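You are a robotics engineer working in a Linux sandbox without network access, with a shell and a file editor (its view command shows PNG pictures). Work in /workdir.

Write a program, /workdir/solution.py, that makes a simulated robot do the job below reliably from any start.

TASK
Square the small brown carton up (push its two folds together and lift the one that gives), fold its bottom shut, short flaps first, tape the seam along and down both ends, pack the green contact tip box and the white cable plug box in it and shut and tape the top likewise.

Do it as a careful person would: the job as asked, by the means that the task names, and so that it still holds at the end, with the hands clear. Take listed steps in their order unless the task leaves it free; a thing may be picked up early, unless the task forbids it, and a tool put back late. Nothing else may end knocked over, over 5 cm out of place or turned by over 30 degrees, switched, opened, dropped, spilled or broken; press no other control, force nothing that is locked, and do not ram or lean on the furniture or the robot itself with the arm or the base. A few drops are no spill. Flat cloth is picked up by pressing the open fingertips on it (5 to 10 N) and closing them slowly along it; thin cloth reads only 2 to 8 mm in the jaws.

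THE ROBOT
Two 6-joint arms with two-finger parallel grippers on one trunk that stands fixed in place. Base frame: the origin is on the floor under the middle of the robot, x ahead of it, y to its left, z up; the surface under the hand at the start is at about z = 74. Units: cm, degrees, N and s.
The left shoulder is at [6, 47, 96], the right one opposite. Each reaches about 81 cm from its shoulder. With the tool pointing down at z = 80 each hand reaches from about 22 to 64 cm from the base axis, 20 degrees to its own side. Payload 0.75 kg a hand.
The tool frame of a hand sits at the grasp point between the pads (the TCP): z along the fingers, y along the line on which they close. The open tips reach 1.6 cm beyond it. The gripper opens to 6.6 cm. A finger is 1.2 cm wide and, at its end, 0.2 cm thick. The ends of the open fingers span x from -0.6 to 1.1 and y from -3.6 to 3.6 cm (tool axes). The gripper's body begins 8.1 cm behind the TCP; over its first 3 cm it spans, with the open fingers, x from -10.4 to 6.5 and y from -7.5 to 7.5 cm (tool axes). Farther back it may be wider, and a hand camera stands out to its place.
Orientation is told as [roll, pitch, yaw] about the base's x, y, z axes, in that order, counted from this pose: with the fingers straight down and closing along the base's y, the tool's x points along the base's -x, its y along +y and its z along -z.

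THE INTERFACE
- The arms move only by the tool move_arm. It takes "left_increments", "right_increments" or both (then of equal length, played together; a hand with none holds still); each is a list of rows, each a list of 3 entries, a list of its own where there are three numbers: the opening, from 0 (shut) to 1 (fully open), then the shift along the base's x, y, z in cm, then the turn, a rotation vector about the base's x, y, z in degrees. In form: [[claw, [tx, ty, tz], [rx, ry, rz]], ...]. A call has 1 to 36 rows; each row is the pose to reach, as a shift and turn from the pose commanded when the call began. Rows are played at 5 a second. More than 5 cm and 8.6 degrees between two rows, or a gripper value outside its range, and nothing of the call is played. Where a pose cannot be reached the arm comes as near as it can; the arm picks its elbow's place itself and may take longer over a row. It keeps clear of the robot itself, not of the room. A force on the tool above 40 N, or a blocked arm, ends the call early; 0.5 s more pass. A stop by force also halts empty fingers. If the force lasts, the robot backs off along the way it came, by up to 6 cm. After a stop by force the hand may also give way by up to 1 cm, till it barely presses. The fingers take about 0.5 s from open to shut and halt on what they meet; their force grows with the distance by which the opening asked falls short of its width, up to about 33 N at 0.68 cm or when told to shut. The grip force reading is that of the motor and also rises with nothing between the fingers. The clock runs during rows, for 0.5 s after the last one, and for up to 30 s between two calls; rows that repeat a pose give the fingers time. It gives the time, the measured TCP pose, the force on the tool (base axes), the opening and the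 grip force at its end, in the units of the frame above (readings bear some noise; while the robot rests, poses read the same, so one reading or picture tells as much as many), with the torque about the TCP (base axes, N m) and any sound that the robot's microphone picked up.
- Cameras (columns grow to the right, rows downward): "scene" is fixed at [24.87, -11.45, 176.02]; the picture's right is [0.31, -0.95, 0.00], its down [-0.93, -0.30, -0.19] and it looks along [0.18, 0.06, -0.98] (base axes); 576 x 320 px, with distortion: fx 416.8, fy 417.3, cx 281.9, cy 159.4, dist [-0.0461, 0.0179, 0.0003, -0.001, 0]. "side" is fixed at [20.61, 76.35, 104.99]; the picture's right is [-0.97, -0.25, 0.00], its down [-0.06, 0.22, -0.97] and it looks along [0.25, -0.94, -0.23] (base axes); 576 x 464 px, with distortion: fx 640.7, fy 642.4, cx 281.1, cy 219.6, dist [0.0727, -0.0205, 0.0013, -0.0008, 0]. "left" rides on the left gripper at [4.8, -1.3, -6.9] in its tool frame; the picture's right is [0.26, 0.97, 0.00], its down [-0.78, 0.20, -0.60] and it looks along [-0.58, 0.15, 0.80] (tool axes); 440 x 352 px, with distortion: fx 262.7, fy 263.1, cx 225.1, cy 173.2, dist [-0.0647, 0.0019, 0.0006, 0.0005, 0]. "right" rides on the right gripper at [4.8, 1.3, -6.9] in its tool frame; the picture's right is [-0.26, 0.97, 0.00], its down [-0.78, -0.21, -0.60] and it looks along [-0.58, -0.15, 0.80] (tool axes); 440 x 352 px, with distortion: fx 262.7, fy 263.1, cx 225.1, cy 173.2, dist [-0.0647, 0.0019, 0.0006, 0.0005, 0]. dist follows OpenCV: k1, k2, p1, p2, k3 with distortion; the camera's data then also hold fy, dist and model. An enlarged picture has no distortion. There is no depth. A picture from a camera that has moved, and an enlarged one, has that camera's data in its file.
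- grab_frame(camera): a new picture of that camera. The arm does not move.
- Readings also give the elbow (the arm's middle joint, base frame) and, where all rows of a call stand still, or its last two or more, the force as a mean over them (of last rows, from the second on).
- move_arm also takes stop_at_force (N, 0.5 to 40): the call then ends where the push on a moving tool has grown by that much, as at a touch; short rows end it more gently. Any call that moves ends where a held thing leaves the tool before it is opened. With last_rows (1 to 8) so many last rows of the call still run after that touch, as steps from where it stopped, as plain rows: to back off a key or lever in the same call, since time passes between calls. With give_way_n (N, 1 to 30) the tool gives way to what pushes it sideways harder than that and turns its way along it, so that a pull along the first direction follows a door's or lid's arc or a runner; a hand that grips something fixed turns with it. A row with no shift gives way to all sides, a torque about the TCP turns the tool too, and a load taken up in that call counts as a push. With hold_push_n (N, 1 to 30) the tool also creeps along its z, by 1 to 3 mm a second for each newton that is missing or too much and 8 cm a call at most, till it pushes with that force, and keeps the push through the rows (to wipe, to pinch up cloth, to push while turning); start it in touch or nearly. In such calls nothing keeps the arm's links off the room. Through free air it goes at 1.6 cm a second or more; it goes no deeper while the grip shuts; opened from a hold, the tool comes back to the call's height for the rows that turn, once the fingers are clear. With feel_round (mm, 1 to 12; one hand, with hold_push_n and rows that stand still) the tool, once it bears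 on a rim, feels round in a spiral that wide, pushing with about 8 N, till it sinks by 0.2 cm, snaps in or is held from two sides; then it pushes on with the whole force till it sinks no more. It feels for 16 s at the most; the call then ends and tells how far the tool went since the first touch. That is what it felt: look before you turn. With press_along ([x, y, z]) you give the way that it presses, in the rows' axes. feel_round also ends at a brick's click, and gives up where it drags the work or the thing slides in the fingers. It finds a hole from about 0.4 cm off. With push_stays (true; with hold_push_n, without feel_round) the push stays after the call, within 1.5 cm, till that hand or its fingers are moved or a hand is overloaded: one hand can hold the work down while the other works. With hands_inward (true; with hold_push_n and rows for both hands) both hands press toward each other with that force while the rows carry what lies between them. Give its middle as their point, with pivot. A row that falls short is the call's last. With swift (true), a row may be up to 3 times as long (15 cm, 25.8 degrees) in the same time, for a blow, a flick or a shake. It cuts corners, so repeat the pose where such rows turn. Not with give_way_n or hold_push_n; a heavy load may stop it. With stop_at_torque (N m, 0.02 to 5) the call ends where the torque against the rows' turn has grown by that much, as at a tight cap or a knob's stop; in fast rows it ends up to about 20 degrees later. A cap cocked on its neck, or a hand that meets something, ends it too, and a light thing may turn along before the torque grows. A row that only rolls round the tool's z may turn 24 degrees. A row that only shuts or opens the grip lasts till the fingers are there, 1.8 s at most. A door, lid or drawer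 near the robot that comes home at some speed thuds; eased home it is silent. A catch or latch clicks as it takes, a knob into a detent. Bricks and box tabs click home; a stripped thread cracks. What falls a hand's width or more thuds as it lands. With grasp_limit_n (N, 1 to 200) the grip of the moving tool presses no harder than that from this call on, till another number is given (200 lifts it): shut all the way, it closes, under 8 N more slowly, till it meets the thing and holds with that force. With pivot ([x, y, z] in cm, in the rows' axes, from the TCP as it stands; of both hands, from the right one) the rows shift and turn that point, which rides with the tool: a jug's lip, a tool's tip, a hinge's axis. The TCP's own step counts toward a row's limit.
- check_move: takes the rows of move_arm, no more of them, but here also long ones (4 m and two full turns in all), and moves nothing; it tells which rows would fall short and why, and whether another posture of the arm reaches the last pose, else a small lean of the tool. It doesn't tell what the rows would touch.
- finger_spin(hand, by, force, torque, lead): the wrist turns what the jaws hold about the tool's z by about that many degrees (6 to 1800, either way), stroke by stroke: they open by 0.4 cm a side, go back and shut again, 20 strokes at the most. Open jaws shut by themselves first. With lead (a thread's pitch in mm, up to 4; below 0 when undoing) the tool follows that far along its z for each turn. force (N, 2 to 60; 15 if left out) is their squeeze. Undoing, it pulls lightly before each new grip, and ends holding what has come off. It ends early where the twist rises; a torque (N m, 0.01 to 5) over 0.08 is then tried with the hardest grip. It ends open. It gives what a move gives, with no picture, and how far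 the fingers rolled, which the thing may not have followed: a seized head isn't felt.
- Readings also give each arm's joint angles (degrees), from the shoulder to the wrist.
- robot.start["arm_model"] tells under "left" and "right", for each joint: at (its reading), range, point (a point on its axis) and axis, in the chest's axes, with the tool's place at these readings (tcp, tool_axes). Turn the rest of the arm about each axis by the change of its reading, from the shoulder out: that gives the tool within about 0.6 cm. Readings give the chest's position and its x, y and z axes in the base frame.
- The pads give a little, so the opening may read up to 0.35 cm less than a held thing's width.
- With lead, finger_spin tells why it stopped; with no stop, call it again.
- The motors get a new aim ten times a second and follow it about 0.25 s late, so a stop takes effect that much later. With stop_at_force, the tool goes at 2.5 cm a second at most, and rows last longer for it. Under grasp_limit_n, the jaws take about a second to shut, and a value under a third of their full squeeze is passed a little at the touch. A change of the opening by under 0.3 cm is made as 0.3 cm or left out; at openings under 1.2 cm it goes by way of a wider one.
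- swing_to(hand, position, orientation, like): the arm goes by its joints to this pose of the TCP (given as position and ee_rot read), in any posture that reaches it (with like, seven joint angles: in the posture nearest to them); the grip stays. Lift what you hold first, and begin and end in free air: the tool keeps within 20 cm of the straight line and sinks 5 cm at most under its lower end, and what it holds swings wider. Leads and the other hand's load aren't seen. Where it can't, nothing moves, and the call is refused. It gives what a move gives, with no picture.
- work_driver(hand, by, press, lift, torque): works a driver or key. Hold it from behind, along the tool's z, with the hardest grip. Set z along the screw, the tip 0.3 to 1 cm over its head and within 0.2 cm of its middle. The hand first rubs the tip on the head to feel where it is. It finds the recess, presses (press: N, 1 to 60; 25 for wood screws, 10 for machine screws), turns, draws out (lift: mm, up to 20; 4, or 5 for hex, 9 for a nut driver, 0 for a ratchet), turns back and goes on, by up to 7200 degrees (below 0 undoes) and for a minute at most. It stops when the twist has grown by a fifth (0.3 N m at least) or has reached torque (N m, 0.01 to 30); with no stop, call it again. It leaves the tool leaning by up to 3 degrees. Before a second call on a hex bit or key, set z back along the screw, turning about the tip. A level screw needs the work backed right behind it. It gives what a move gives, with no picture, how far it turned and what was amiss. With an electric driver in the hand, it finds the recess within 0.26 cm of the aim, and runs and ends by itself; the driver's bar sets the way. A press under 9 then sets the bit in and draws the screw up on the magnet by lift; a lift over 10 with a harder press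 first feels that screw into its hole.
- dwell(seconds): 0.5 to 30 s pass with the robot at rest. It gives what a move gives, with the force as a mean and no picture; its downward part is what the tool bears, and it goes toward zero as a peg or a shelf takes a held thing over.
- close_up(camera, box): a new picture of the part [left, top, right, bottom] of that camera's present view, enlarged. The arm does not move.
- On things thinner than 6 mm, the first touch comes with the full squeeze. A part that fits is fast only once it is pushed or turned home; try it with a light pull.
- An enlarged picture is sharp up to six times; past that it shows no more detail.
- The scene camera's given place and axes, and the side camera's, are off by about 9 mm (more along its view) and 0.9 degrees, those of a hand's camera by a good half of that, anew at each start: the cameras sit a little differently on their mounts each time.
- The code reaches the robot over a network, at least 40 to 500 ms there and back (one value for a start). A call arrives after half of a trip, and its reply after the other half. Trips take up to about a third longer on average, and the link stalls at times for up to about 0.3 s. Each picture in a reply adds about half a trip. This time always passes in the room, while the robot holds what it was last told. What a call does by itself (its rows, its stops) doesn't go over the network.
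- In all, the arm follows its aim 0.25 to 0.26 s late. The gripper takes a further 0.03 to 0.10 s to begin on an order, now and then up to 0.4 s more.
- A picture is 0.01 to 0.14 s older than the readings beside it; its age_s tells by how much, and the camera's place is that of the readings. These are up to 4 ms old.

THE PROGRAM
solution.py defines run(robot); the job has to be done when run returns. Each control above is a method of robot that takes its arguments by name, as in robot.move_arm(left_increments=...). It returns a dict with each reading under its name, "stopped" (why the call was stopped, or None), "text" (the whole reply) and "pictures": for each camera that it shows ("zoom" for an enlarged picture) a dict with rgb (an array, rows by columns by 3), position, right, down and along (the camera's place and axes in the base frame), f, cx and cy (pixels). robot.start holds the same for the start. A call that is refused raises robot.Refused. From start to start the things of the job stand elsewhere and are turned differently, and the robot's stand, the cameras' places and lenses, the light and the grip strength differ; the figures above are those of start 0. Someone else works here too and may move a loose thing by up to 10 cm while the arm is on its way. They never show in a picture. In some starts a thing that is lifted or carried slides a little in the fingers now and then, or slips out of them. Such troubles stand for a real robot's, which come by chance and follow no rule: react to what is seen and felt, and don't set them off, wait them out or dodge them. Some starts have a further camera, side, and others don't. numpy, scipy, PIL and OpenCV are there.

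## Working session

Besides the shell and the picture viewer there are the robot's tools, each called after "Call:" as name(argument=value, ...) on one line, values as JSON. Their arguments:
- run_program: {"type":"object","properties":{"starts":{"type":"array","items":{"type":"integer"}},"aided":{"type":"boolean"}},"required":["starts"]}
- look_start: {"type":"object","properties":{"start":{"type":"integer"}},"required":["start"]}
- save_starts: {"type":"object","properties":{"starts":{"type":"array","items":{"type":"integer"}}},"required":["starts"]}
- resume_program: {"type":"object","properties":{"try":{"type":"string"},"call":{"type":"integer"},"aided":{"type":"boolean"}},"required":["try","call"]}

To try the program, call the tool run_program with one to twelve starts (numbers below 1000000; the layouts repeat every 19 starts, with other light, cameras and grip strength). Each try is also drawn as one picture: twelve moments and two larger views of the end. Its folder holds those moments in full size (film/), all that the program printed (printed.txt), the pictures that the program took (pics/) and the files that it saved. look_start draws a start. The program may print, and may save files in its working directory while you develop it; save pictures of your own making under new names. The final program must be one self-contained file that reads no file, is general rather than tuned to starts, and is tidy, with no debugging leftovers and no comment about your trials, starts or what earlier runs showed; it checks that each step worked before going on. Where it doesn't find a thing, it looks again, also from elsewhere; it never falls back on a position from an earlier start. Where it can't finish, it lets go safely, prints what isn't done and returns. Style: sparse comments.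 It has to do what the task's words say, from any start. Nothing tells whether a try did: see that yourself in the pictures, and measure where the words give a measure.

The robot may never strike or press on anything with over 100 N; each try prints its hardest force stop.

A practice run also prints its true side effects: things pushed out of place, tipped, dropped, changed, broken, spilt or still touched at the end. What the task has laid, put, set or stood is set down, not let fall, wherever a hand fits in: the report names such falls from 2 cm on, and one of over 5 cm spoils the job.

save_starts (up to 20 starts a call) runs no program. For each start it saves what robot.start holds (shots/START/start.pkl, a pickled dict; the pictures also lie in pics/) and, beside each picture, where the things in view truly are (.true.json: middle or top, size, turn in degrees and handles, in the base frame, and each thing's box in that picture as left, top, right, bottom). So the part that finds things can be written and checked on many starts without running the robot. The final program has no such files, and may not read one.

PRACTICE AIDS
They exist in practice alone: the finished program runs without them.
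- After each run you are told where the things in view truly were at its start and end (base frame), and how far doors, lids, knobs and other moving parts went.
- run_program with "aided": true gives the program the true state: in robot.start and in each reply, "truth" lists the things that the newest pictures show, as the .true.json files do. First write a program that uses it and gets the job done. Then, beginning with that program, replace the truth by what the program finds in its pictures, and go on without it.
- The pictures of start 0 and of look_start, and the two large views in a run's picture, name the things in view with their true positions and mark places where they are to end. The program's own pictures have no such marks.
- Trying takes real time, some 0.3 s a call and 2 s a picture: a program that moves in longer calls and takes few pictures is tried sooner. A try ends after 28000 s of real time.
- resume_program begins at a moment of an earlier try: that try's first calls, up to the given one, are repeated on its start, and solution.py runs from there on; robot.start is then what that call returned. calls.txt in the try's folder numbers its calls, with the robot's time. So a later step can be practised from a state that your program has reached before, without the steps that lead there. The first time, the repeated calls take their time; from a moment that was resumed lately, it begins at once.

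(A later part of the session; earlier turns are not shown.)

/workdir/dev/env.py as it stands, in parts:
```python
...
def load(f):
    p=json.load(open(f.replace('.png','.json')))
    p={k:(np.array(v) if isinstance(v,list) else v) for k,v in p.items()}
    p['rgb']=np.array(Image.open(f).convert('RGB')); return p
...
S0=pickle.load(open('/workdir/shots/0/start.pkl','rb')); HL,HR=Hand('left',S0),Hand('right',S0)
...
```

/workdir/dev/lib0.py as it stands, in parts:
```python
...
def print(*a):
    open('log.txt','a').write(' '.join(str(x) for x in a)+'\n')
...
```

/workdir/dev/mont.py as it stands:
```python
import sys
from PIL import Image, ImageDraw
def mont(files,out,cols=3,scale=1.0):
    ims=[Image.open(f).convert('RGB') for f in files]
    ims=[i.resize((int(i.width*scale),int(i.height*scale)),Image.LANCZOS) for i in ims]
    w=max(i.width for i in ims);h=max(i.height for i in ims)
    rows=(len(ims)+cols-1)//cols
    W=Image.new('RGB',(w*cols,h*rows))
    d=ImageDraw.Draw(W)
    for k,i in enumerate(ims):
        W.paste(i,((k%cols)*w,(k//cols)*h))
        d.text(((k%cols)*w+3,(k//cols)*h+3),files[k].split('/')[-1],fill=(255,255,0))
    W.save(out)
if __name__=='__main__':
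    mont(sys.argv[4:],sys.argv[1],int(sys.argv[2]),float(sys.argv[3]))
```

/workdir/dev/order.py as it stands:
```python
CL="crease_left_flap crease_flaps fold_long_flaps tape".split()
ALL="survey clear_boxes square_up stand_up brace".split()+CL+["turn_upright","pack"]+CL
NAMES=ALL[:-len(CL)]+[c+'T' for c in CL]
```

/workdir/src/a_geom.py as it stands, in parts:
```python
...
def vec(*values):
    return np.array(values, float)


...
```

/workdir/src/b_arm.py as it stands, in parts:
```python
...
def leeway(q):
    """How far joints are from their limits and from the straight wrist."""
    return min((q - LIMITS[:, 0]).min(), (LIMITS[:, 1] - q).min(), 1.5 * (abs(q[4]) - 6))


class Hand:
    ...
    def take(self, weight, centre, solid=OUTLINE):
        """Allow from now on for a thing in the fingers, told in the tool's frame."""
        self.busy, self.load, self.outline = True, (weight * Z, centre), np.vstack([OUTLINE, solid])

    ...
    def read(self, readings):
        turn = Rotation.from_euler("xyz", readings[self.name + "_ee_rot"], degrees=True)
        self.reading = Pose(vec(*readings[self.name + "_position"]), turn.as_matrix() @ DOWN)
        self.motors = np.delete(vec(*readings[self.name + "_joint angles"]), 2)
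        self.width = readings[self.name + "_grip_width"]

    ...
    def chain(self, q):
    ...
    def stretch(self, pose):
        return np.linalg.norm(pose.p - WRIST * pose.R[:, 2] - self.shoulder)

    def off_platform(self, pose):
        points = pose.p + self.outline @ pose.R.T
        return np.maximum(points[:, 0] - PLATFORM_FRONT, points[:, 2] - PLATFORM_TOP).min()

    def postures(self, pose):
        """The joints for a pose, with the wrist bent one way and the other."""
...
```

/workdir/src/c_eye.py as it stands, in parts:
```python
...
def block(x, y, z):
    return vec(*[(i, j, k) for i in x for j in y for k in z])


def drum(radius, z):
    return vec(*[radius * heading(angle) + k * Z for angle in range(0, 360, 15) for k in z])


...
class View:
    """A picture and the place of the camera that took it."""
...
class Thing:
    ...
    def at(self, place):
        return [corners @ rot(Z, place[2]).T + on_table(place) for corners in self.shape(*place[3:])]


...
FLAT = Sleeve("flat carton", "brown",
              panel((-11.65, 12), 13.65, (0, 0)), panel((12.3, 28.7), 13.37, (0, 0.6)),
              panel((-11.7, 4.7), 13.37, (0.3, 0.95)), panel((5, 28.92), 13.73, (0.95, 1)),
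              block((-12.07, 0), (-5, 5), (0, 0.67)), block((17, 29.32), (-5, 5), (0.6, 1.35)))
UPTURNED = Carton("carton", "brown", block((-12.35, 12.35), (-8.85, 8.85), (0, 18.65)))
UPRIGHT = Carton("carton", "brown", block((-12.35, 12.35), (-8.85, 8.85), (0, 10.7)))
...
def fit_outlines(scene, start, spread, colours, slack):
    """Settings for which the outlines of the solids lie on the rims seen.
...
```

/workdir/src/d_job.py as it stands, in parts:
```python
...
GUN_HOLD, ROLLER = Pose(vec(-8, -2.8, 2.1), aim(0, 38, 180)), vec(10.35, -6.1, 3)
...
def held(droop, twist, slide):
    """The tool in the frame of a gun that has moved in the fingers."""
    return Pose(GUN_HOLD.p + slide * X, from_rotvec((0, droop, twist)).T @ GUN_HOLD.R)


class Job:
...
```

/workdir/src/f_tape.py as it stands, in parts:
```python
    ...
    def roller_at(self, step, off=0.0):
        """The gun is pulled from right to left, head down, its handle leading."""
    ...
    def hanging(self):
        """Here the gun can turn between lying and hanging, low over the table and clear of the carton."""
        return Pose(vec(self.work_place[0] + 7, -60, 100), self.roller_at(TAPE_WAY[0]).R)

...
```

View /workdir/m1.png

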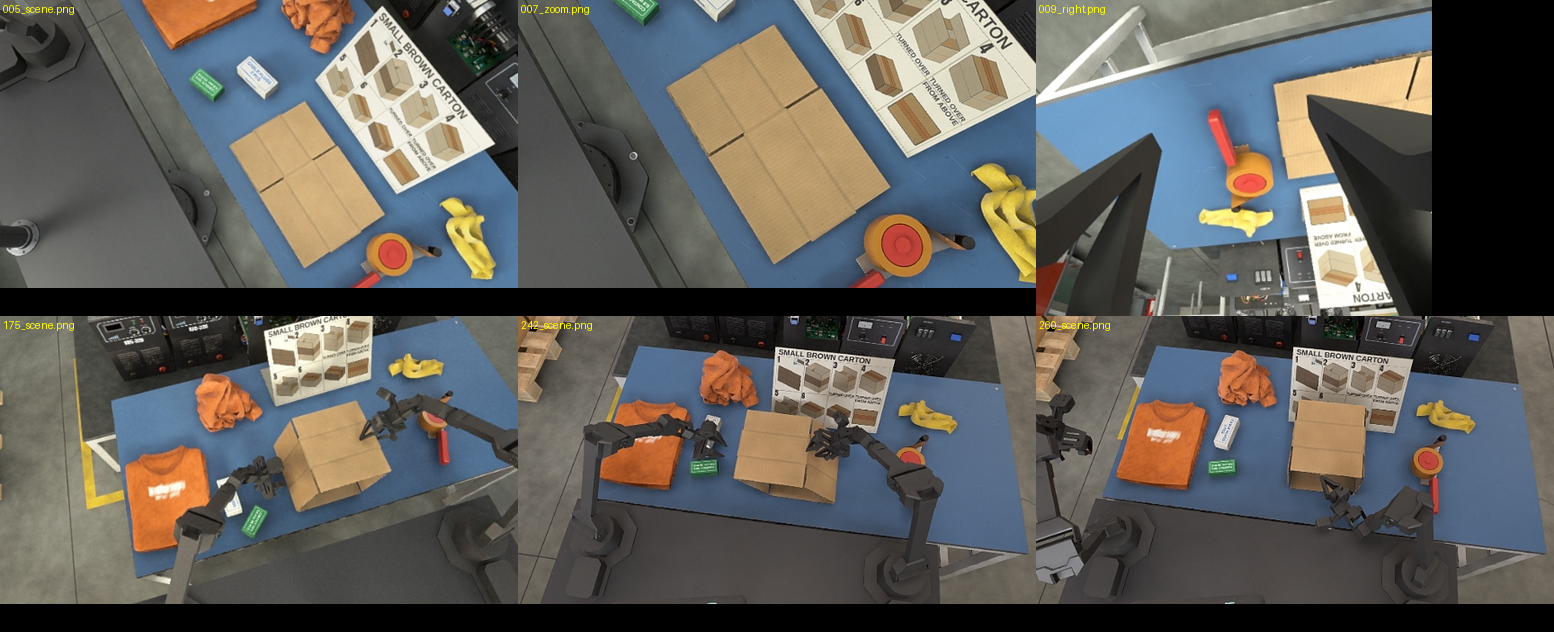

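```bash
cd /workdir; cat dev/mock.py | cut -c1-240; cat dev/mockall.sh; sed -n 226,240p runs/095_start11/calls.txt | cut -c1-150; ls runs/095_start11/pics | tail -22 | grep png | tr '\n' ' '
```

```text
"""mock.py start : dry run of solution.py on ideal arms with a flat-shaded static world"""
import sys,os,pickle,json,glob
MD=os.environ.get('MD','/tmp/mock'); os.makedirs(MD,exist_ok=True); os.chdir(MD); open('log.txt','w')
exec(open('/workdir/dev/env.py').read())
class Mock:
    class Refused(Exception): pass
    def __init__(s,st):
        s.start=pickle.load(open(f'/workdir/shots/{st}/start.pkl','rb')); s.T=tr(st); s.n=0
        s.h={n:Hand(n,s.start) for n in('left','right')}; s.p={n:h.reading for n,h in s.h.items()}; s.w={n:6.6 for n in s.h}; s.q={n:h.motors for n,h in s.h.items()}
        s.start['truth']=list(s.T.values()); s.rows=0; s.tip=1; s.held={}; s.gun=0; s.trace=[]
        s.mount={n:(s.p[n].R.T@View(s.start['pictures'][n]).axes,(View(s.start['pictures'][n]).position-s.p[n].p)@s.p[n].R) for n in s.h}
        s.world=[(c,(205,170,125)) for c in FLAT.at(flat(s.T))]+[(t.at([*s.T[t.name]['centre'][:2],s.T[t.name]['yaw']])[0],c) for t,c in((GREEN_BOX,(60,160,90)),(WHITE_BOX,(235,235,235)))]
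        g=s.T.get('red tape gun') or {'centre':[52,-55,77],'yaw':5}; c=vec(*g['centre'])+rot(Z,g['yaw'])@vec(3.45,1.07,0)
        s.world+=[(k,(200,50,50)) for k in GUN.at([c[0],c[1],g['yaw']])]
        E=[27,38,25,36,25,32,27,26,28,33,26,18,27,25,34,26,20,31,27][st%19]; s.back=[(block((x,x+(E-5)/3),(y,y+20),(74,)),(90,90,90)) for x in 5+np.arange(3)*(E-5)/3 for y in range(-100,60,20)]
        for n,t in s.T.items():
            if n.startswith('folded') and 'size' in t: s.back.append((block(*[(-k/2,k/2) for k in t['size'][:2]],(0,))@rot(Z,t['yaw']).T+vec(*t['centre'][:2],76),(230,110,40)))
    def reply(s):
        r={'stopped':None,'text':'heard: rip' if s.gun else '','pictures':{}}
        for n,h in s.h.items():
            r[n+'_position']=s.p[n].p; r[n+'_ee_rot']=Rotation.from_matrix(s.p[n].R@DOWN.T).as_euler('xyz',degrees=True)
            r[n+'_joint angles']=np.insert(s.q[n],2,0); r[n+'_grip_width']=s.w[n]; r[n+'_ft_force']=np.zeros(3); r[n+'_moment']=np.zeros(3); r[n+'_finger_force']=0
        return r
    def move_arm(s,**k):
        for n,h in s.h.items():
            rows=k.get(n+'_increments')
            if not rows: continue
            assert 1<=len(rows)<=36; last=p0=s.p[n]; s.rows+=len(rows)
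            for c,t,r in rows:
                P=Pose(p0.p+t,from_rotvec(r)@p0.R); assert steps_between(last,P,5,8.6)==1 and 0<=c<=1.0001; q=h.solve(P,s.q[n]); s.q[n]=s.q[n] if q is None else q
                if q is None or (q<LIMITS[:,0]).any() or (q>LIMITS[:,1]).any(): open('log.txt','a').write(f'MOCK {n} bad pose {P.p} q {q}\n')
                last=P
            s.p[n]=last; s.w[n]=c*6.6
            for i,t in((6,GREEN_BOX),(7,WHITE_BOX)):
                sol,col=s.world[i]
                if c==0 and i not in s.held and s.w[n]==0 and getattr(s,'tip',None) is not None and len(rows)<8 and np.linalg.norm(p0.p-sol.mean(0)-(TIP+t.size[2]/2)*Z)<5.5 and abs(p0.p[2]+TIP*p0.R[2,2]-sol[:,2].max())<1.2: s.world[i]=(sol+
                elif s.held.get(i,(None,))[0]==n:
                    s.world[i]=(s.held[i][1]@last.R.T+last.p,col)
                    if c*6.6>t.size[1]: del s.held[i]
                    else: s.w[n]=t.size[1]-.2
                elif c==0 and np.linalg.norm(sol.mean(0)-last.p)<2.5: s.held[i]=(n,(sol-last.p)@last.R); s.w[n]=t.size[1]-.2
            if s.w[n]==0 and n=='right' and np.linalg.norm(s.world[-1][0].mean(0)-last.p)<6: s.gun=1
            if c>.5 and n=='right': s.gun=0
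            if s.gun and n=='right': s.w[n]=2.17
            if s.w[n]==0: s.w[n]=0.26
        return s.reply()
    def swing_to(s,hand,position,orientation,like):
        s.p[hand]=Pose(vec(*position),Rotation.from_euler('xyz',orientation,degrees=True).as_matrix()@DOWN); s.q[hand]=s.h[hand].solve(s.p[hand],np.delete(like,2)); return s.reply()
    def dwell(s,**k): return s.reply()
    def pic(s,cam,box=None):
        p=dict(s.start['pictures'][cam])
        if cam in s.h:
            A=s.p[cam].R@s.mount[cam][0]; p.update(right=A[:,0],down=A[:,1],along=A[:,2],position=s.p[cam].p+s.p[cam].R@s.mount[cam][1])
        if box is not None:
            k=min(576/(box[2]-box[0]),320/(box[3]-box[1])); p.update(f=p['f']*k,fy=None,dist=None,cx=288+(p['cx']-(box[0]+box[2])/2)*k,cy=160+(p['cy']-(box[1]+box[3])/2)*k)
        v=View(p); im=np.zeros_like(p['rgb']); im[:]=(85,120,165)
        im=cv2.resize(im,None,fx=4,fy=4)
        for sol,c in s.back+s.world: cv2.fillConvexPoly(im,cv2.convexHull((((v.project(sol)+.5)*4-.5)*16).astype(np.int32)),c,cv2.LINE_8,4)
        p['rgb']=cv2.resize(im,v.size,interpolation=cv2.INTER_AREA); return p
    def grab_frame(s,camera): return {'pictures':{camera:s.pic(camera)},'text':'','truth':list(s.T.values())}
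    def close_up(s,camera,box): return {'pictures':{'zoom':s.pic(camera,box)},'text':'','truth':list(s.T.values())}
if __name__=='__main__':
    for st in sys.argv[1:]:
        G={'MOCK':True,'__name__':'solution'}; exec(open('/workdir/solution.py').read(),G); m=Mock(int(st))
        G['STATE']=G['PLANS'][0][1]
        if G.get('STATE'):
            j=G['restore'](m,G['base64'].b64decode(G['STATE']))
            for i,t in ((6,'GREEN_BOX'),(7,'WHITE_BOX')): m.world[i]=(G[t].at(j.places[G[t]])[0],m.world[i][1])
            for h in (j.left,j.right): m.p[h.name]=h.command; m.q[h.name]=h.motors
            m.gun=j.right.load is not None
        G['run'](m); open('log.txt','a').write(f'== {st} rows {m.rows}\n')
    print(open('log.txt').read())
#!/bin/bash
# mockall.sh starts... : dry-run the whole job (two at a time), then build the whole job for real
cd /workdir; dev/b.py "survey mock_clear $(python3 -c "exec(open('dev/order.py').read());print(*ALL[2:])")"
printf '%s\n' "$@" | xargs -P2 -I{} sh -c 'MD=/tmp/mock{} python3 dev/mock.py {} 2>&1 | grep -v "^  [^!]\|^MARK\|^$" | cut -c1-220 | tail -8'
dev/b.py ...
226 296.1 s dwell
227 301.9 s move_arm
228 308.6 s move_arm
229 309.9 s swing_to
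230 315.1 s move_arm
231 315.1 s grab_frame
232 315.2 s close_up
233 316.7 s move_arm
234 317.7 s move_arm
235 318.7 s move_arm
236 320.5 s move_arm
237 320.6 s grab_frame
238 327.0 s move_arm
239 327.1 s grab_frame
240 329.1 s move_arm
242_scene.png 245_scene.png 246_right.png 247_zoom.png 254_right.png 255_zoom.png 260_scene.png 262_scene.png 269_zoom.png 273_right.png 274_zoom.png 
```

```bash
cd /workdir; python3 dev/mont.py m1.png 3 0.9 runs/095_start11/pics/{254_right,255_zoom,260_scene}.png; python3 - <<'E'
exec(open('/workdir/dev/env.py').read())
p=json.load(open('/workdir/runs/095_start11/pics/254_right.json')); print(p)
d=pickle.load(open(sorted(glob.glob('/workdir/runs/095_start5/loc_*.pkl'))[0],'rb'))
views=[]
for w in d[3]:
    v=View.__new__(View); v.__dict__.update(w); views.append(v)
for f in sorted(glob.glob('/workdir/runs/095_start5/loc_*.pkl')):
    d=pickle.load(open(f,'rb')); views=[]
    for w in d[3]:
        v=View.__new__(View); v.__dict__.update(w); views.append(v)
    print(f,fit_outlines(lambda x:(views,[FLAT.at(x)]),d[2],vec(3,3,12),['brown'],3))
E
```

```text
{'position': [26.61, -28.37, 92.88], 'right': [-0.1621, 0.2216, -0.9616], 'down': [-0.9565, 0.2045, 0.2084], 'along': [0.2428, 0.9534, 0.1789], 'f': 262.7, 'cx': 225.1, 'cy': 173.2, 'fy': 263.1, 'dist': [-0.0647, 0.0019, 0.0006, 0.0005, 0], 'model': 'radial', 'age_s': 0.034}
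/workdir/runs/095_start5/loc_11.pkl (array([ 51.78, -15.18, -92.21]), array([0.03, 0.03, 0.09]), np.float64(0.6319018404907976))
/workdir/runs/095_start5/loc_12.pkl (array([ 51.78, -15.18, -92.2 ]), array([0.03, 0.03, 0.09]), np.float64(0.6419753086419753))
/workdir/runs/095_start5/loc_17.pkl (array([ 51.37, -15.  , -87.94]), array([0.05, 0.04, 0.14]), np.float64(0.45528455284552843))
/workdir/runs/095_start5/loc_18.pkl (array([ 51.37, -15.  , -87.94]), array([0.05, 0.04, 0.14]), np.float64(0.45528455284552843))
/workdir/runs/095_start5/loc_5.pkl (array([ 52.26, -15.35, -90.37]), array([0.03, 0.02, 0.08]), np.float64(0.68))
/workdir/runs/095_start5/loc_6.pkl (array([ 52.26, -15.35, -90.37]), array([0.03, 0.02, 0.08]), np.float64(0.68))
```

View /workdir/m1.png

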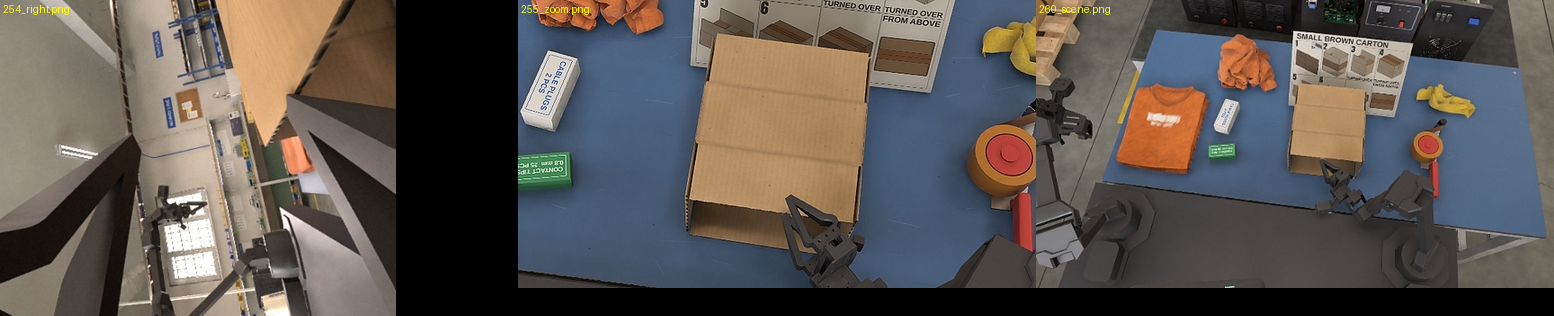

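```bash
cd /workdir; cat > /tmp/t1.py <<'E'
exec(open('/workdir/dev/env.py').read())
class R: start=S0
def mk(x,carton):
    j=Job(R); j.carton=carton; j.work_place=vec(x,-15,-68); j.tape_place=vec(x,0.35*(x-39)-16,-48); j.places[carton]=vec(*j.tape_place,0,90,90,90); j.gun_hold=held(10,0,0); return j
for carton in (UPTURNED,UPRIGHT):
  for x in (39,44,49):
    j=mk(x,carton)
    for j.gun_tilt in (3,9):
      print(carton.size[2],x,'tilt',j.gun_tilt)
      for al,up in ((13.5,-4.5),(11,1.6),(0,1.6),(-11,1.6),(-13.5,-4.1)):
        o=[]
        for lean in (-30,-15,-5,5,17,35,56,70):
            p=j.roller_at((al,up,lean)); qs=j.right.postures(p)
            o.append(f"{lean}:{max(leeway(q) for q in qs[:1]):.0f}/{qs[0][4]:.0f}" if qs and j.right.stretch(p)<60.3 else f"{lean}:far")
        print('  ',al,*o)
E
python3 /tmp/t1.py | head -80
```

```text
18.65 39 tilt 3
   13.5 -30:50/68 -15:62/55 -5:60/46 5:47/37 17:37/31 35:47/37 56:45/57 70:46/70
   11 -30:54/72 -15:65/61 -5:71/54 5:62/47 17:55/43 35:57/48 56:54/63 70:53/73
   0 -30:64/59 -15:63/50 -5:60/46 5:60/46 17:64/50 35:64/62 56:50/76 70:42/84
   -11 -30:55/45 -15:54/42 -5:58/45 5:68/51 17:65/61 35:51/75 56:38/88 70:30/95
   -13.5 -30:44/35 -15:36/30 -5:43/35 5:56/43 17:66/55 35:53/72 56:35/87 70:22/95
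18.65 39 tilt 9
   13.5 -30:53/67 -15:60/52 -5:53/42 5:36/30 17:23/21 35:40/34 56:40/59 70:43/73
   11 -30:57/69 -15:66/57 -5:62/48 5:50/39 17:42/34 35:49/43 56:48/63 70:49/75
   0 -30:56/57 -15:55/44 -5:48/38 5:46/37 17:55/43 35:58/60 56:49/77 70:40/86
   -11 -30:47/41 -15:41/33 -5:45/36 5:57/44 17:64/56 35:53/73 56:38/88 70:30/96
   -13.5 -30:39/32 -15:22/21 -5:30/26 5:48/38 17:58/52 35:55/71 56:36/88 70:22/96
18.65 44 tilt 3
   13.5 -30:40/70 -15:52/57 -5:59/48 5:50/39 17:39/32 35:43/35 56:54/53 70:47/65
   11 -30:45/73 -15:56/63 -5:61/56 5:65/49 17:57/44 35:59/45 56:61/58 70:52/68
   0 -30:58/60 -15:66/52 -5:63/48 5:61/47 17:64/49 35:63/58 56:52/71 70:42/80
   -11 -30:62/48 -15:57/44 -5:59/46 5:66/50 17:63/58 35:53/71 56:37/84 70:27/90
   -13.5 -30:48/38 -15:40/32 -5:44/35 5:54/42 17:60/53 35:48/68 56:31/83 70:18/91
18.65 44 tilt 9
   13.5 -30:44/67 -15:56/53 -5:54/42 5:38/31 17:24/22 35:36/30 56:48/54 70:47/69
   11 -30:49/70 -15:61/57 -5:63/48 5:51/40 17:42/34 35:50/39 56:56/58 70:53/70
   0 -30:62/57 -15:59/45 -5:49/39 5:46/37 17:52/41 35:65/54 56:54/71 70:43/81
   -11 -30:55/43 -15:43/35 -5:44/35 5:53/41 17:69/52 35:57/68 56:40/83 70:28/91
   -13.5 -30:42/34 -15:26/23 -5:29/25 5:42/34 17:62/48 35:52/66 56:33/83 70:19/92
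18.65 49 tilt 3
   13.5 -30:27/74 -15:41/61 -5:48/52 5:53/43 17:44/35 35:43/34 56:50/49 70:41/61
   11 -30:31/79 -15:43/68 -5:50/60 5:55/53 17:59/47 35:58/45 56:54/54 70:46/64
   0 -30:48/63 -15:55/56 -5:58/52 5:60/49 17:60/50 35:56/56 56:46/68 70:37/75
   -11 -30:56/51 -15:60/47 -5:60/48 5:59/52 17:55/58 35:46/69 56:31/81 70:21/87
   -13.5 -30:53/41 -15:45/36 -5:47/38 5:55/43 17:53/52 35:43/66 56:26/80 70:12/88
18.65 49 tilt 9
   13.5 -30:33/69 -15:46/55 -5:53/44 5:42/34 17:27/24 35:33/28 56:52/50 70:42/64
   11 -30:38/72 -15:50/59 -5:57/51 5:55/42 17:44/35 35:47/37 56:56/53 70:47/65
   0 -30:52/58 -15:61/47 -5:53/41 5:48/38 17:51/40 35:61/51 56:48/67 70:38/76
   -11 -30:58/45 -15:47/37 -5:47/37 5:53/41 17:62/50 35:51/64 56:35/79 70:23/87
   -13.5 -30:46/36 -15:30/26 -5:31/27 5:41/33 17:58/45 35:47/62 56:29/79 70:15/88
10.7 39 tilt 3
   13.5 -30:45/61 -15:57/46 -5:44/35 5:27/24 17:14/16 35:38/31 56:41/57 70:40/71
   11 -30:52/64 -15:62/50 -5:52/41 5:40/33 17:33/28 35:46/39 56:46/60 70:48/72
   0 -30:54/51 -15:48/38 -5:39/32 5:37/31 17:47/37 35:54/54 56:50/72 70:38/82
   -11 -30:44/36 -15:32/27 -5:35/30 5:47/38 17:60/50 35:55/67 56:37/83 70:24/92
   -13.5 -30:35/29 -15:14/15 -5:21/20 5:38/31 17:56/46 35:48/65 56:29/83 70:14/93
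10.7 39 tilt 9
   13.5 -30:46/61 -15:52/45 -5:40/33 5:19/19 17:-1/6 35:32/32 56:36/60 70:39/75
   11 -30:55/63 -15:54/48 -5:46/36 5:28/25 17:19/19 35:38/37 56:41/62 70:45/76
   0 -30:47/50 -15:42/34 -5:27/24 5:23/21 17:39/32 35:47/53 56:51/74 70:38/85
   -11 -30:37/35 -15:19/19 -5:22/21 5:38/32 17:52/47 35:58/66 56:38/84 70:24/94
   -13.5 -30:31/30 -15:2/7 -5:10/13 5:33/28 17:48/45 35:50/65 56:29/84 70:14/95
10.7 44 tilt 3
   13.5 -30:36/63 -15:48/48 -5:46/37 5:30/26 17:17/18 35:34/28 56:48/52 70:36/67
   11 -30:43/65 -15:54/52 -5:55/43 5:43/35 17:35/29 35:45/36 56:54/55 70:43/68
   0 -30:55/52 -15:51/40 -5:42/34 5:38/32 17:45/36 35:60/50 56:46/68 70:35/78
   -11 -30:49/39 -15:36/30 -5:37/31 5:46/36 17:61/47 35:50/63 56:33/79 70:21/88
   -13.5 -30:38/31 -15:20/19 -5:22/21 5:35/29 17:55/43 35:44/61 56:25/80 70:11/89
10.7 44 tilt 9
   13.5 -30:38/61 -15:51/45 -5:41/33 5:21/20 17:1/7 35:33/28 56:45/56 70:35/71
   11 -30:46/63 -15:58/48 -5:46/37 5:30/26 17:19/19 35:40/33 56:49/57 70:43/71
   0 -30:58/50 -15:43/35 -5:29/25 5:23/21 17:34/29 35:54/48 56:47/69 70:35/80
   -11 -30:45/36 -15:23/22 -5:22/20 5:34/28 17:54/42 35:54/62 56:35/80 70:22/89
   -13.5 -30:38/31 -15:8/12 -5:7/11 5:26/24 17:51/40 35:47/61 56:27/80 70:11/91
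10.7 49 tilt 3
   13.5 -30:25/66 -15:38/51 -5:45/41 5:36/30 17:23/21 35:32/27 56:42/49 70:32/63
   11 -30:32/68 -15:44/55 -5:50/47 5:49/38 17:39/32 35:44/35 56:48/52 70:38/64
   0 -30:45/54 -15:53/43 -5:47/37 5:43/34 17:46/36 35:53/48 56:41/64 70:30/74
   -11 -30:53/42 -15:42/34 -5:41/33 5:47/37 17:55/46 35:45/61 56:29/76 70:16/84
   -13.5 -30:42/34 -15:26/24 -5:26/23 5:36/30 17:50/41 35:39/59 56:21/76 70:6/86
10.7 49 tilt 9
   13.5 -30:29/63 -15:42/47 -5:43/35 5:25/22 17:6/10 35:28/25 56:43/52 70:31/67
   11 -30:36/64 -15:48/50 -5:50/39 5:34/29 17:22/21 35:36/30 56:50/53 70:38/67
   0 -30:48/51 -15:46/37 -5:33/28 5:26/23 17:32/27 35:57/44 56:43/64 70:30/76
   -11 -30:48/38 -15:29/25 -5:25/22 5:32/28 17:50/39 35:49/58 56:31/76 70:17/85
   -13.5 -30:40/33 -15:14/15 -5:9/12 5:23/22 17:45/36 35:42/57 56:23/76 70:7/87
```

```bash
cd /workdir; cat >> /tmp/t1.py <<'E'
print('----')
for carton in (UPTURNED,UPRIGHT):
  for x in (39,44,50):
    j=mk(x,carton); j.gun_tilt=0
    j.right.take(2.5, vec(4, 1, 0) @ GUN_HOLD.R, (block((-18.4, 11.6), (-7.3, 5.3), (-1, 5.3)) - GUN_HOLD.p) @ GUN_HOLD.R)
    for d in (3,9,14):
        j.gun_hold=held(d,0,0); o=[]
        for st in ((19,-4,3),(13.5,-4.5,3),(11,1.6,3),(-11,1.6,3),(-14.2,1.4,56),(-13.5,-4.1,56),(-19,-3.5,48),(-21,5,30)):
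            p=j.roller_at(st); qs=j.right.postures(p)
            o.append(f"{j.right.stretch(p):.0f}/{j.right.off_platform(p):.0f}/{leeway(qs[0]) if qs else -99:.0f}")
        p=j.hanging(); qs=j.right.postures(p)
        print(carton.size[2],x,d,*o,'| hang',f"{j.right.stretch(p):.0f}/{j.right.off_platform(p):.0f}",[leeway(q).round() for q in qs])
E
python3 /tmp/t1.py | sed -n '/----/,$p' | sed 's/np.float64//g'
```

```text
----
18.65 39 3 44/29/51 42/25/43 45/25/56 44/10/57 53/9/39 51/10/38 54/6/35 56/13/45 | hang 39/21 [(51.0), (43.0)]
18.65 39 9 46/29/61 44/25/53 47/24/68 46/10/69 55/9/35 53/8/34 56/5/31 58/12/37 | hang 40/21 [(53.0), (43.0)]
18.65 39 14 47/28/64 45/24/63 48/22/68 48/11/67 57/10/29 55/6/31 58/5/27 59/13/28 | hang 40/21 [(54.0), (36.0)]
18.65 44 3 49/31/54 46/29/46 49/29/58 47/15/56 55/14/35 53/15/34 56/11/32 57/13/42 | hang 43/23 [(59.0), (45.0)]
18.65 44 9 50/31/55 48/29/57 51/29/62 50/14/65 57/12/30 55/13/30 58/9/27 59/12/31 | hang 43/23 [(60.0), (42.0)]
18.65 44 14 52/32/53 50/29/58 52/27/59 51/13/62 59/11/25 57/11/26 59/8/21 61/13/-99 | hang 44/24 [(60.0), (35.0)]
18.65 50 3 54/35/44 52/32/50 54/35/52 52/21/58 57/20/28 56/15/28 58/17/24 60/15/25 | hang 47/27 [(50.0), (46.0)]
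18.65 50 9 56/36/41 53/32/47 56/34/48 54/20/54 60/18/20 58/15/23 60/15/16 62/13/-99 | hang 48/28 [(51.0), (40.0)]
18.65 50 14 57/37/38 55/33/44 57/33/44 55/19/50 61/17/-99 59/15/17 62/14/-99 64/14/-99 | hang 49/28 [(50.0), (33.0)]
10.7 39 3 40/25/35 38/22/25 40/24/35 39/10/37 51/9/35 50/7/31 52/6/31 52/5/48 | hang 39/21 [(51.0), (43.0)]
10.7 39 9 42/25/42 39/23/33 42/23/46 41/9/48 53/7/32 52/7/28 54/4/28 54/5/45 | hang 40/21 [(53.0), (43.0)]
10.7 39 14 43/26/49 41/23/42 43/22/56 43/8/58 55/6/28 53/6/26 56/3/25 55/6/41 | hang 40/21 [(54.0), (36.0)]
10.7 44 3 45/28/38 42/26/28 44/27/38 43/15/35 53/12/31 52/7/28 54/9/28 54/9/44 | hang 43/23 [(59.0), (45.0)]
10.7 44 9 47/29/46 44/26/38 46/27/50 45/14/48 55/12/28 54/8/25 56/9/24 56/7/40 | hang 43/23 [(60.0), (42.0)]
10.7 44 14 48/30/51 46/27/47 48/27/60 47/13/59 57/11/24 55/8/22 57/8/20 57/6/36 | hang 44/24 [(60.0), (35.0)]
10.7 50 3 51/34/42 48/30/35 50/30/45 48/21/38 55/13/26 54/7/23 56/11/22 56/15/36 | hang 47/27 [(50.0), (46.0)]
10.7 50 9 53/35/40 50/31/45 52/31/49 50/20/52 58/13/21 56/8/19 58/11/17 58/13/31 | hang 48/28 [(51.0), (40.0)]
10.7 50 14 54/36/38 52/32/43 53/31/47 51/19/52 59/13/15 58/8/14 60/12/10 60/12/23 | hang 49/28 [(50.0), (33.0)]
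```

```bash
cd /workdir; python3 - <<'E'
s=open('dev/mock.py').read()
s=s.replace("""    def move_arm(s,**k):
""","""    def body(s,n,q):
        h=s.h[n]; pose,_,pts=h.chain(q); seg=lambda a,b,m:np.linspace(a,b,m)
        loc=[(seg(vec(0,0,1.6),vec(0,y,-8),5),1) for y in(-4,4)]+[(seg(vec(0,-7.5,-9.5),vec(0,7.5,-9.5),8),1.5),(seg(vec(0,0,-10),vec(-9.4,0,-10.5),5),1.5),(seg(vec(0,0,-10),vec(5,0,-7.5),3),1.8)]
        P=[(pose.p+l@pose.R.T,r) for l,r in loc]+[(seg(pose.p-11*pose.R[:,2],pts[3],5),3),(seg(pts[3],pts[2],12),3.2),(seg(pts[2],pts[1],12),3.5)]
        if n=='right' and s.gun:
            H=held(10,0,0); P+=[(pose.p+(l-H.p)@H.R@pose.R.T,r) for l,r in((seg(vec(-18,-2.8,3),vec(-5,-2.8,3),7),1.7),(drum(3.5,(2,4)),1.8),(seg(vec(4,-3,3),ROLLER,4),2))]
        return np.vstack([p for p,r in P]),np.concatenate([[r]*len(p) for p,r in P])
    def gaps(s,tr):
        m=max(len(v) for v in tr.values()); best=(99,0)
        for i in range(0,m):
            (a,ra),(b,rb)=[s.body(n,tr[n][min(i,len(tr[n])-1)]) for n in s.h]
            best=min(best,((np.linalg.norm(a[:,None]-b,axis=2)-ra[:,None]-rb).min(),i))
        if best[0]<float(os.environ.get('GAP',2.5)):
            import traceback; open('log.txt','a').write(f'GAP {best[0]:.1f} row {best[1]}/{m} '+'>'.join(f.name for f in traceback.extract_stack()[3:-5])+'\\n')
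    def move_arm(s,**k):
        tr={n:[s.q[n]] for n in s.h}
""")
s=s.replace("                last=P\n","                last=P; tr[n].append(s.q[n])\n")
s=s.replace("""            if s.w[n]==0: s.w[n]=0.26
        return""","""            if s.w[n]==0: s.w[n]=0.26
        s.gaps(tr)
        return""")
open('dev/mock.py','w').write(s)
E
dev/mockall.sh 4 1 | uniq
```

```text
GAP 1.8 row 1/5 tape>lay_tape>anchor>press>move>play
GAP 2.4 row 0/21 tape>lay_tape>anchor>_travel2>travel>move>play
{'name': 'green contact tip box', 'centre': [46.7, 13.8, 75.7], 'size': [10.0, 5.0, 3.5], 'yaw': 57.0, 'tilt': 0, 'foot_top_z': [74.0, 77.5]}
{'name': 'white cable plug box', 'centre': [58.4, 14.1, 76.2], 'size': [12.5, 5.5, 4.5], 'yaw': 93.0, 'tilt': 0, 'foot_top_z': [74.0, 78.5]}
GAP 0.3 row 2/5 tape>lay_tape>anchor>press>move>play
GAP 0.5 row 0/23 tape>lay_tape>anchor>_travel2>travel>move>play
== 1 rows 4019
GAP 1.9 row 3/5 tape>lay_tape>anchor>press>move>play
GAP 1.9 row 0/37 tape>lay_tape>anchor>_travel2>travel>move>play
GAP 0.4 row 10/29 tape>lay_tape>anchor>_travel2>travel>move>play
{'name': 'green contact tip box', 'centre': [38.2, 9.6, 75.7], 'size': [10.0, 5.0, 3.5], 'yaw': 139.0, 'tilt': 0, 'foot_top_z': [74.0, 77.5]}
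{'name': 'white cable plug box', 'centre': [54.9, 1.2, 76.2], 'size': [12.5, 5.5, 4.5], 'yaw': -30.0, 'tilt': 0, 'foot_top_z': [74.0, 78.5]}
GAP 1.6 row 1/5 tape>lay_tape>anchor>press>move>play
GAP 2.0 row 0/37 tape>lay_tape>anchor>_travel2>travel>move>play
== 4 rows 4056
```

```bash
cd /workdir; grep -h "heard" runs/09[0-5]_*/log.txt | sed 's/.*heard: //' | cut -c1-20 | sort | uniq -c | sort -rn | head; for f in runs/095_start1 runs/095_start7; do echo $f; awk '/MARK fold_long_flaps /,/MARK tape /' $f/log.txt | grep -B1 -E "\(-(9|11|13.5|14.2), " | grep -v "^--" | sed 's/ c \[.*//; s/  */ /g' | awk '/heard/{h=$4 $5; next}{print $0, h; h=""}' | tail -16; done
```

```text
     55 rip
      6 snap
      2 snap, rip
      1 snap | stopped in ro
runs/095_start1
 463 ((-13.5, -0.6), 0, 0.4) roller [-13.7 -0.8 -1.3] dev [-1. 12. -2.] e [ 0.3 -0.1 -0.6] w 2.20 
 465 ((-13.5, -0.6), 0, 0.8) roller [-13.6 -0.7 -1.4] dev [-1. 12. -3.] e [ 0.3 -0.1 -0.4] w 2.21 
 467 ((-13.5, -0.6), 0, 1.2) roller [-13.7 -0.3 -2. ] dev [-2. 13. -5.] e [ 0.3 -0.1 -0.5] w 2.27 
 469 ((-13.5, -0.6), 0, 1.6) roller [-13.7 -0.4 -2.3] dev [-2. 13. -6.] e [ 0.1 -0. -0.6] w 2.30 rip
 471 ((-13.5, -2.3), 0, 1.6) roller [-13.5 -0.3 -3.7] dev [-2. 13. -5.] e [ 0.2 -0.1 -0.1] w 2.30 rip
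 473 ((-13.5, -4.1), 0, 1.6) roller [-13.5 -0.1 -5.3] dev [-2. 13. -5.] e [ 0.2 -0.1 -0. ] w 2.30 
 475 ((-13.5, -4.1), 0.4, 1.6) roller [-13.6 -0.2 -6.2] dev [-2. 13. -5.] e [ 0.2 -0.2 -0. ] w 2.30 
 518 (3, 1.6) roller [ 3.9 -0. 4.3] dev [-1. 13. 0.] e [ 0.1 0. -0.1] w 2.20 
 520 (-11, 1.6) roller [-10.8 -0.1 4.5] dev [-1. 13. 0.] e [-0.3 0.2 0.3] w 2.20 
 522 (-14.2, -0.6) roller [-14.6 -0.2 -0.3] dev [-0. 13. 0.] e [-0.2 0.1 0.1] w 2.20 
 524 (-13.5, -2.3) roller [-16.3 -0.1 -1.9] dev [-0. 13. 1.] e [-0.4 0.2 -0.4] w 2.20 
 526 ((-13.5, -4.1), 0, 0) roller [-13.7 -0.3 -5.3] dev [-1. 13. -3.] e [ 0.5 -0.2 -1. ] w 2.23 
 528 ((-13.5, -4.1), 0, 0.4) roller [-13.7 -0.3 -5.6] dev [ 0. 12. -4.] e [ 0.3 -0.1 -0.9] w 2.25 
 530 ((-13.5, -4.1), 0, 0.8) roller [-13.4 -0.4 -5.9] dev [ 0. 12. -4.] e [ 0.2 -0.1 -1. ] w 2.29 
 532 ((-13.5, -4.1), 0, 1.2) roller [-13.6 -0.4 -6.4] dev [-0. 12. -6.] e [ 0.1 -0.1 -1. ] w 2.32 
 534 ((-13.5, -4.1), 0, 1.6) roller [-13.6 -0.4 -6.5] dev [-0. 12. -7.] e [-0.2 0.1 -1. ] w 2.32 
runs/095_start7
 372 ((-13.5, -0.6), 0, 0.4) roller [-13.7 -0.4 -1.6] dev [-0. 5. -2.] e [ 0.4 -0.1 -1. ] w 2.20 rip
 374 ((-13.5, -2.3), 0, 0.4) roller [-13.6 -0.4 -3.1] dev [-0. 5. -2.] e [ 0.5 -0.3 -0.5] w 2.20 
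 376 ((-13.5, -2.3), 0.4, 0.4) roller [-13.7 -0.3 -3.7] dev [-1. 5. -3.] e [ 0.5 -0.2 -0.5] w 2.20 
 378 ((-13.5, -2.3), 0.4, 0.8) roller [-13.7 -0.4 -4.6] dev [-1. 5. -4.] e [ 0.3 -0.2 -1. ] w 2.22 rip
 380 ((-13.5, -4.1), 0.4, 0.8) roller [-13.7 -0.5 -6. ] dev [-1. 5. -4.] e [ 0.3 -0.4 -0.4] w 2.22 
 382 ((-13.5, -4.1), 0.4, 1.2) roller [-13.8 -0.6 -6.8] dev [-1. 5. -5.] e [ 0.1 -0.3 -1. ] w 2.24 
 384 ((-13.5, -4.1), 0.4, 1.6) roller [-13.6 -0.4 -7. ] dev [-1. 5. -5.] e [-0.1 -0.2 -1. ] w 2.27 
 488 (3, 1.6) roller [ 3.4 -0.4 4.4] dev [-0. 6. 0.] e [-0.3 -0.3 -0.1] w 2.18 
 490 (-11, 1.6) roller [-10.5 -0.3 4.6] dev [-0. 6. 0.] e [-0. -0.4 0.2] w 2.18 
 492 (-14.2, -0.6) roller [-14.6 -0.1 -0.1] dev [-0. 7. 0.] e [ 0.2 -0.3 0.2] w 2.18 
 494 (-13.5, -2.3) roller [-16.6 -0.1 -1.6] dev [-0. 6. -0.] e [ 0. -0.1 0.1] w 2.18 
 496 ((-13.5, -4.1), 0, 0) roller [-13.8 -0.4 -5. ] dev [-0. 6. -2.] e [ 0.5 -0.4 -0.9] w 2.20 
 498 ((-13.5, -4.1), 0, 0.4) roller [-13.7 -0.4 -5.2] dev [-1. 6. -2.] e [ 0.3 -0.4 -0.9] w 2.20 
 500 ((-13.5, -4.1), 0, 0.8) roller [-13.6 -0.3 -5.3] dev [ 0. 6. -3.] e [ 0.2 -0.2 -0.9] w 2.20 
 502 ((-13.5, -4.1), 0, 1.2) roller [-13.6 -0.2 -5.8] dev [-0. 6. -4.] e [ 0.1 -0.2 -0.8] w 2.22 
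 504 ((-13.5, -4.1), 0, 1.6) roller [-13.7 -0.2 -6.3] dev [-0. 6. -6.] e [ 0.2 -0.2 -0.8] w 2.29 
```

```bash
cd /workdir; awk '/MARK tape /,/MARK pack/' runs/095_start1/log.txt | cut -c1-170 | grep -v "^{" | tail -42 | grep -v "entry\|lifted" | cut -c1-140; python3 dev/mont.py m1.png 4 0.8 $(for s in 1 7; do ls runs/095_start$s/pics/*left.png | awk -F/ '{n=$4+0; if(n>600) print}' | head -8 | tail -4; done)
```

```text
MARK tape 554
  see 555 carto 1 [ 47.3 -13.3 -47.5   2.6  90.   90.   91. ] [ 0.2 -0.2  0.5]
  see 563 carto 3 [ 47.3 -13.3 -47.6   2.5  90.   90.   91. ] [ 0.3 -0.3  0.4]
   569 clamp 0 l[ 0.29 -0.15  0.31] r[-0.05 -0.35 -0.53]  F l[-13.  17.   3.] r[ 15. -11.  -3.] [54.2, -8.0, 87.6] 133.00 90
   571 clamp 0 l[-0.11 -0.26  0.31] r[ 0.08 -0.13 -0.14]  F l[-1.  6. -4.] r[12. -8. -2.] [55.1, -1.5, 87.6] 117.00 90
   573 clamp 0 l[-0.36 -0.18  0.43] r[0.26 0.11 0.22]  F l[-6. 10.  3.] r[ 7. -8. -4.] [55.4, 4.9, 87.6] 100.00 90
  see 578 carto 3 [ 47.1   3.3 -79.6   1.5  90.   90.   91. ] [ 0.3 -0.3  0.4]
   584 clamp 180 l[0.37 0.28 0.15] r[0.28 0.29 0.38]  F l[-8. 17.  2.] r[ -4. -15.   1.] [55.1, 6.0, 87.7] 101.00 90
   586 clamp 216 l[ 0.11 -0.18 -0.13] r[ 0.25 -0.11  0.03]  F l[-3. 12. -5.] r[  2. -11.  -4.] [54.2, 5.4, 86.2] 103.00 54
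   588 clamp 252 l[ 0.04 -0.24  0.14] r[ 0.03 -0.2  -0.01]  F l[-4. 12.  1.] r[ 5. -9. -2.] [50.9, 4.5, 82.6] 102.00 18
   590 clamp 288 l[-0.05 -0.24  0.07] r[ 0.06 -0.15 -0.5 ]  F l[-7. 14.  1.] r[  9. -11.  -5.] [46.3, 3.6, 80.9] 99.00 18
   592 clamp 324 l[ 0.03 -0.06 -0.09] r[0.   0.06 0.25]  F l[-0. 12.  2.] r[ -4. -13.   2.] [41.8, 2.6, 80.6] 98.00 53
   594 clamp 360 l[ 0.26 -0.22  0.2 ] r[ 0.01 -0.16  0.54]  F l[-7. 15.  2.] r[ -3. -14.   2.] [38.7, 1.9, 79.5] 99.00 89
  see 602 carto 2 [ 47.4   3.3 -81.   -0.7   1.2  -0.5   1.8] [ 0.4 -0.1  0. ]
MARK turn_upright 603
  see 605 green 1 [  42.4   25.7 -119.9] [ 0.2 -0.1  0.1]
  see 614 carto 2 [ 47.5   3.2 -80.9  -1.    1.4  -2.4   2.7] [ 0.4 -0.2  0.1]
   622 down F l[-6.  6.  8.] r[1. 0. 1.] l[ 0.16 -0.05  0.13] r[-0.34  0.2   0.06] W89.0 backB:89 c:[39.2, 1.6, 79.4] y99.0 t91 frontB:90 le
   625 out F l[-1.  0. -3.] r[ 2. -0.  1.] l[ 0.   -0.07 -0.7 ] r[-0.39  0.23  0.  ] W89.0 backB:90 c:[38.7, 1.2, 79.4] y102.0 t91 frontB:90
  see 627 white 1 [ 60.6  19.6 -85.6] [ 0.2 -0.1  0.4]
  see 636 carto 2 [ 47.5   2.8 -78.3  -1.1  -2.3  -2.    2.2] [ 0.3 -0.2 -0.3]
   644 down F l[ 1. -0.  6.] r[0. 0. 1.] l[-0.25 -0.18 -0.5 ] r[-0.42  0.21  0.04] W89.0 backB:90 c:[38.7, 1.2, 79.4] y102.0 t91 frontB:90 l
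   647 out F l[ 8. -7.  2.] r[ 1. -1. -0.] l[ 0.29 -0.1  -0.86] r[-0.44  0.22  0.07] W89.0 backB:90 c:[38.9, 1.1, 79.4] y102.0 t90 frontB:90
  see 649 carto 1 [ 47.7   2.8 -78.3  -1.1  -2.2  -2.    1.9] [ 0.3 -0.1 -0.3]
MARK pack 650
```

View /workdir/m1.png

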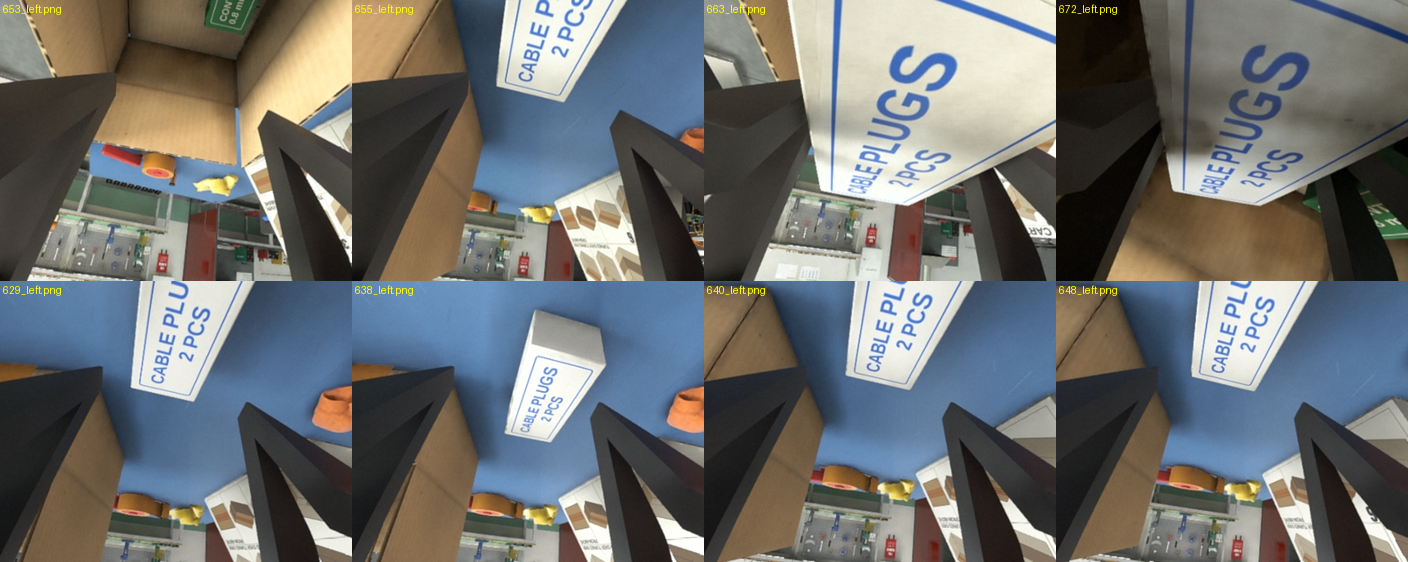

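```bash
cd /workdir; awk '/MARK turn_upright /,/MARK pack/' runs/095_start7/log.txt | grep -v "^{" | cut -c1-150 | grep -v entry; grep -c . runs/095_start7/calls.txt; grep -h "lifted\|see.*\(white\|green\)" runs/095_start{1,2,3,4,11,13}/log.txt | cut -c1-60 | awk '/lifted/{n++} /see/{m++} END{print n,m}'; grep -h ">>" runs/095_*/log.txt | grep -v heard | sed 's/.*>> [0-9]* //' | cut -c1-90 | sed 's/[0-9.]\+/N/g' | sort | uniq -c | sort -rn
```

```text
MARK turn_upright 573
  see 575 green 1 [43.  29.1  3.2] [-0.3 -0.3  0.2]
   581 lifted 4.95 l[ 0.03 -0.43  0.47] r[-0.4   0.28 -0.21] 
  see 584 carto 2 [ 40.3  -3.2 -81.8  -1.4   5.9  -1.2   3.2] [-0.1 -0.1  0.2]
   592 down F l[-8.  8. 12.] r[ 1. -0.  0.] l[0.04 0.3  0.34] r[-0.43  0.27 -0.18] W88.7 backB:90 c:[32.6, -5.1, 79.3] y99.0 t90 frontB:90 leftB:90 ri
   595 out F l[-0. -0. -4.] r[ 0. -0.  0.] l[ 0.04  0.18 -0.93] r[-0.43  0.27 -0.18] W88.7 backB:90 c:[32.5, -5.2, 79.3] y99.0 t90 frontB:90 leftB:90 
  see 597 white 1 [ 54.8  20.5 -89.8] [-0.3  0.1  0.2]
  see 606 white 1 [ 57.2  13.4 -89.8] [-0.3  0.1  0.2]
  see 608 white 1 [ 57.2  13.4 -89.2] [-0.3  0.1  0.8]
  see 616 white 1 [ 57.2  13.3 -89.3] [-0.3 -0.   0.7]
  see 624 white 1 [ 57.2  13.4 -89.5] [-0.3  0.1  0.5]
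   629 lifted 5.46 l[ 0.16 -0.28 -0.36] r[-0.49  0.34 -0.12] 
  see 632 carto 2 [ 40.9  -3.9 -80.6  -1.5   1.1  -0.2   3. ] [-0.2 -0.   0.4]
   640 down F l[-2.  0.  6.] r[0. 1. 1.] l[-0.21 -0.05 -0.18] r[-0.49  0.34 -0.12] W88.7 backB:90 c:[32.5, -5.2, 79.3] y99.0 t90 frontB:90 leftB:90 ri
   643 out F l[ 6. -7.  1.] r[0. 1. 0.] l[ 0.17 -0.01 -0.8 ] r[-0.49  0.34 -0.12] W88.7 backB:90 c:[32.7, -5.3, 79.3] y100.0 t90 frontB:90 leftB:90 ri
  see 645 carto 1 [ 41.2  -3.9 -80.7  -1.5   1.2  -1.3   3.1] [-0.1 -0.1 -0.7]
MARK pack 646
911
13 61
      6 right hand out of reach, approached as far as the arm can: row N (row N: the arm can't tak
      3 stopped in row N (right hand): the held thing left the tool; the commanded pose is now the
      2 stopped in row N (right hand): the force on the tool passed its limit at N N (the reading
```

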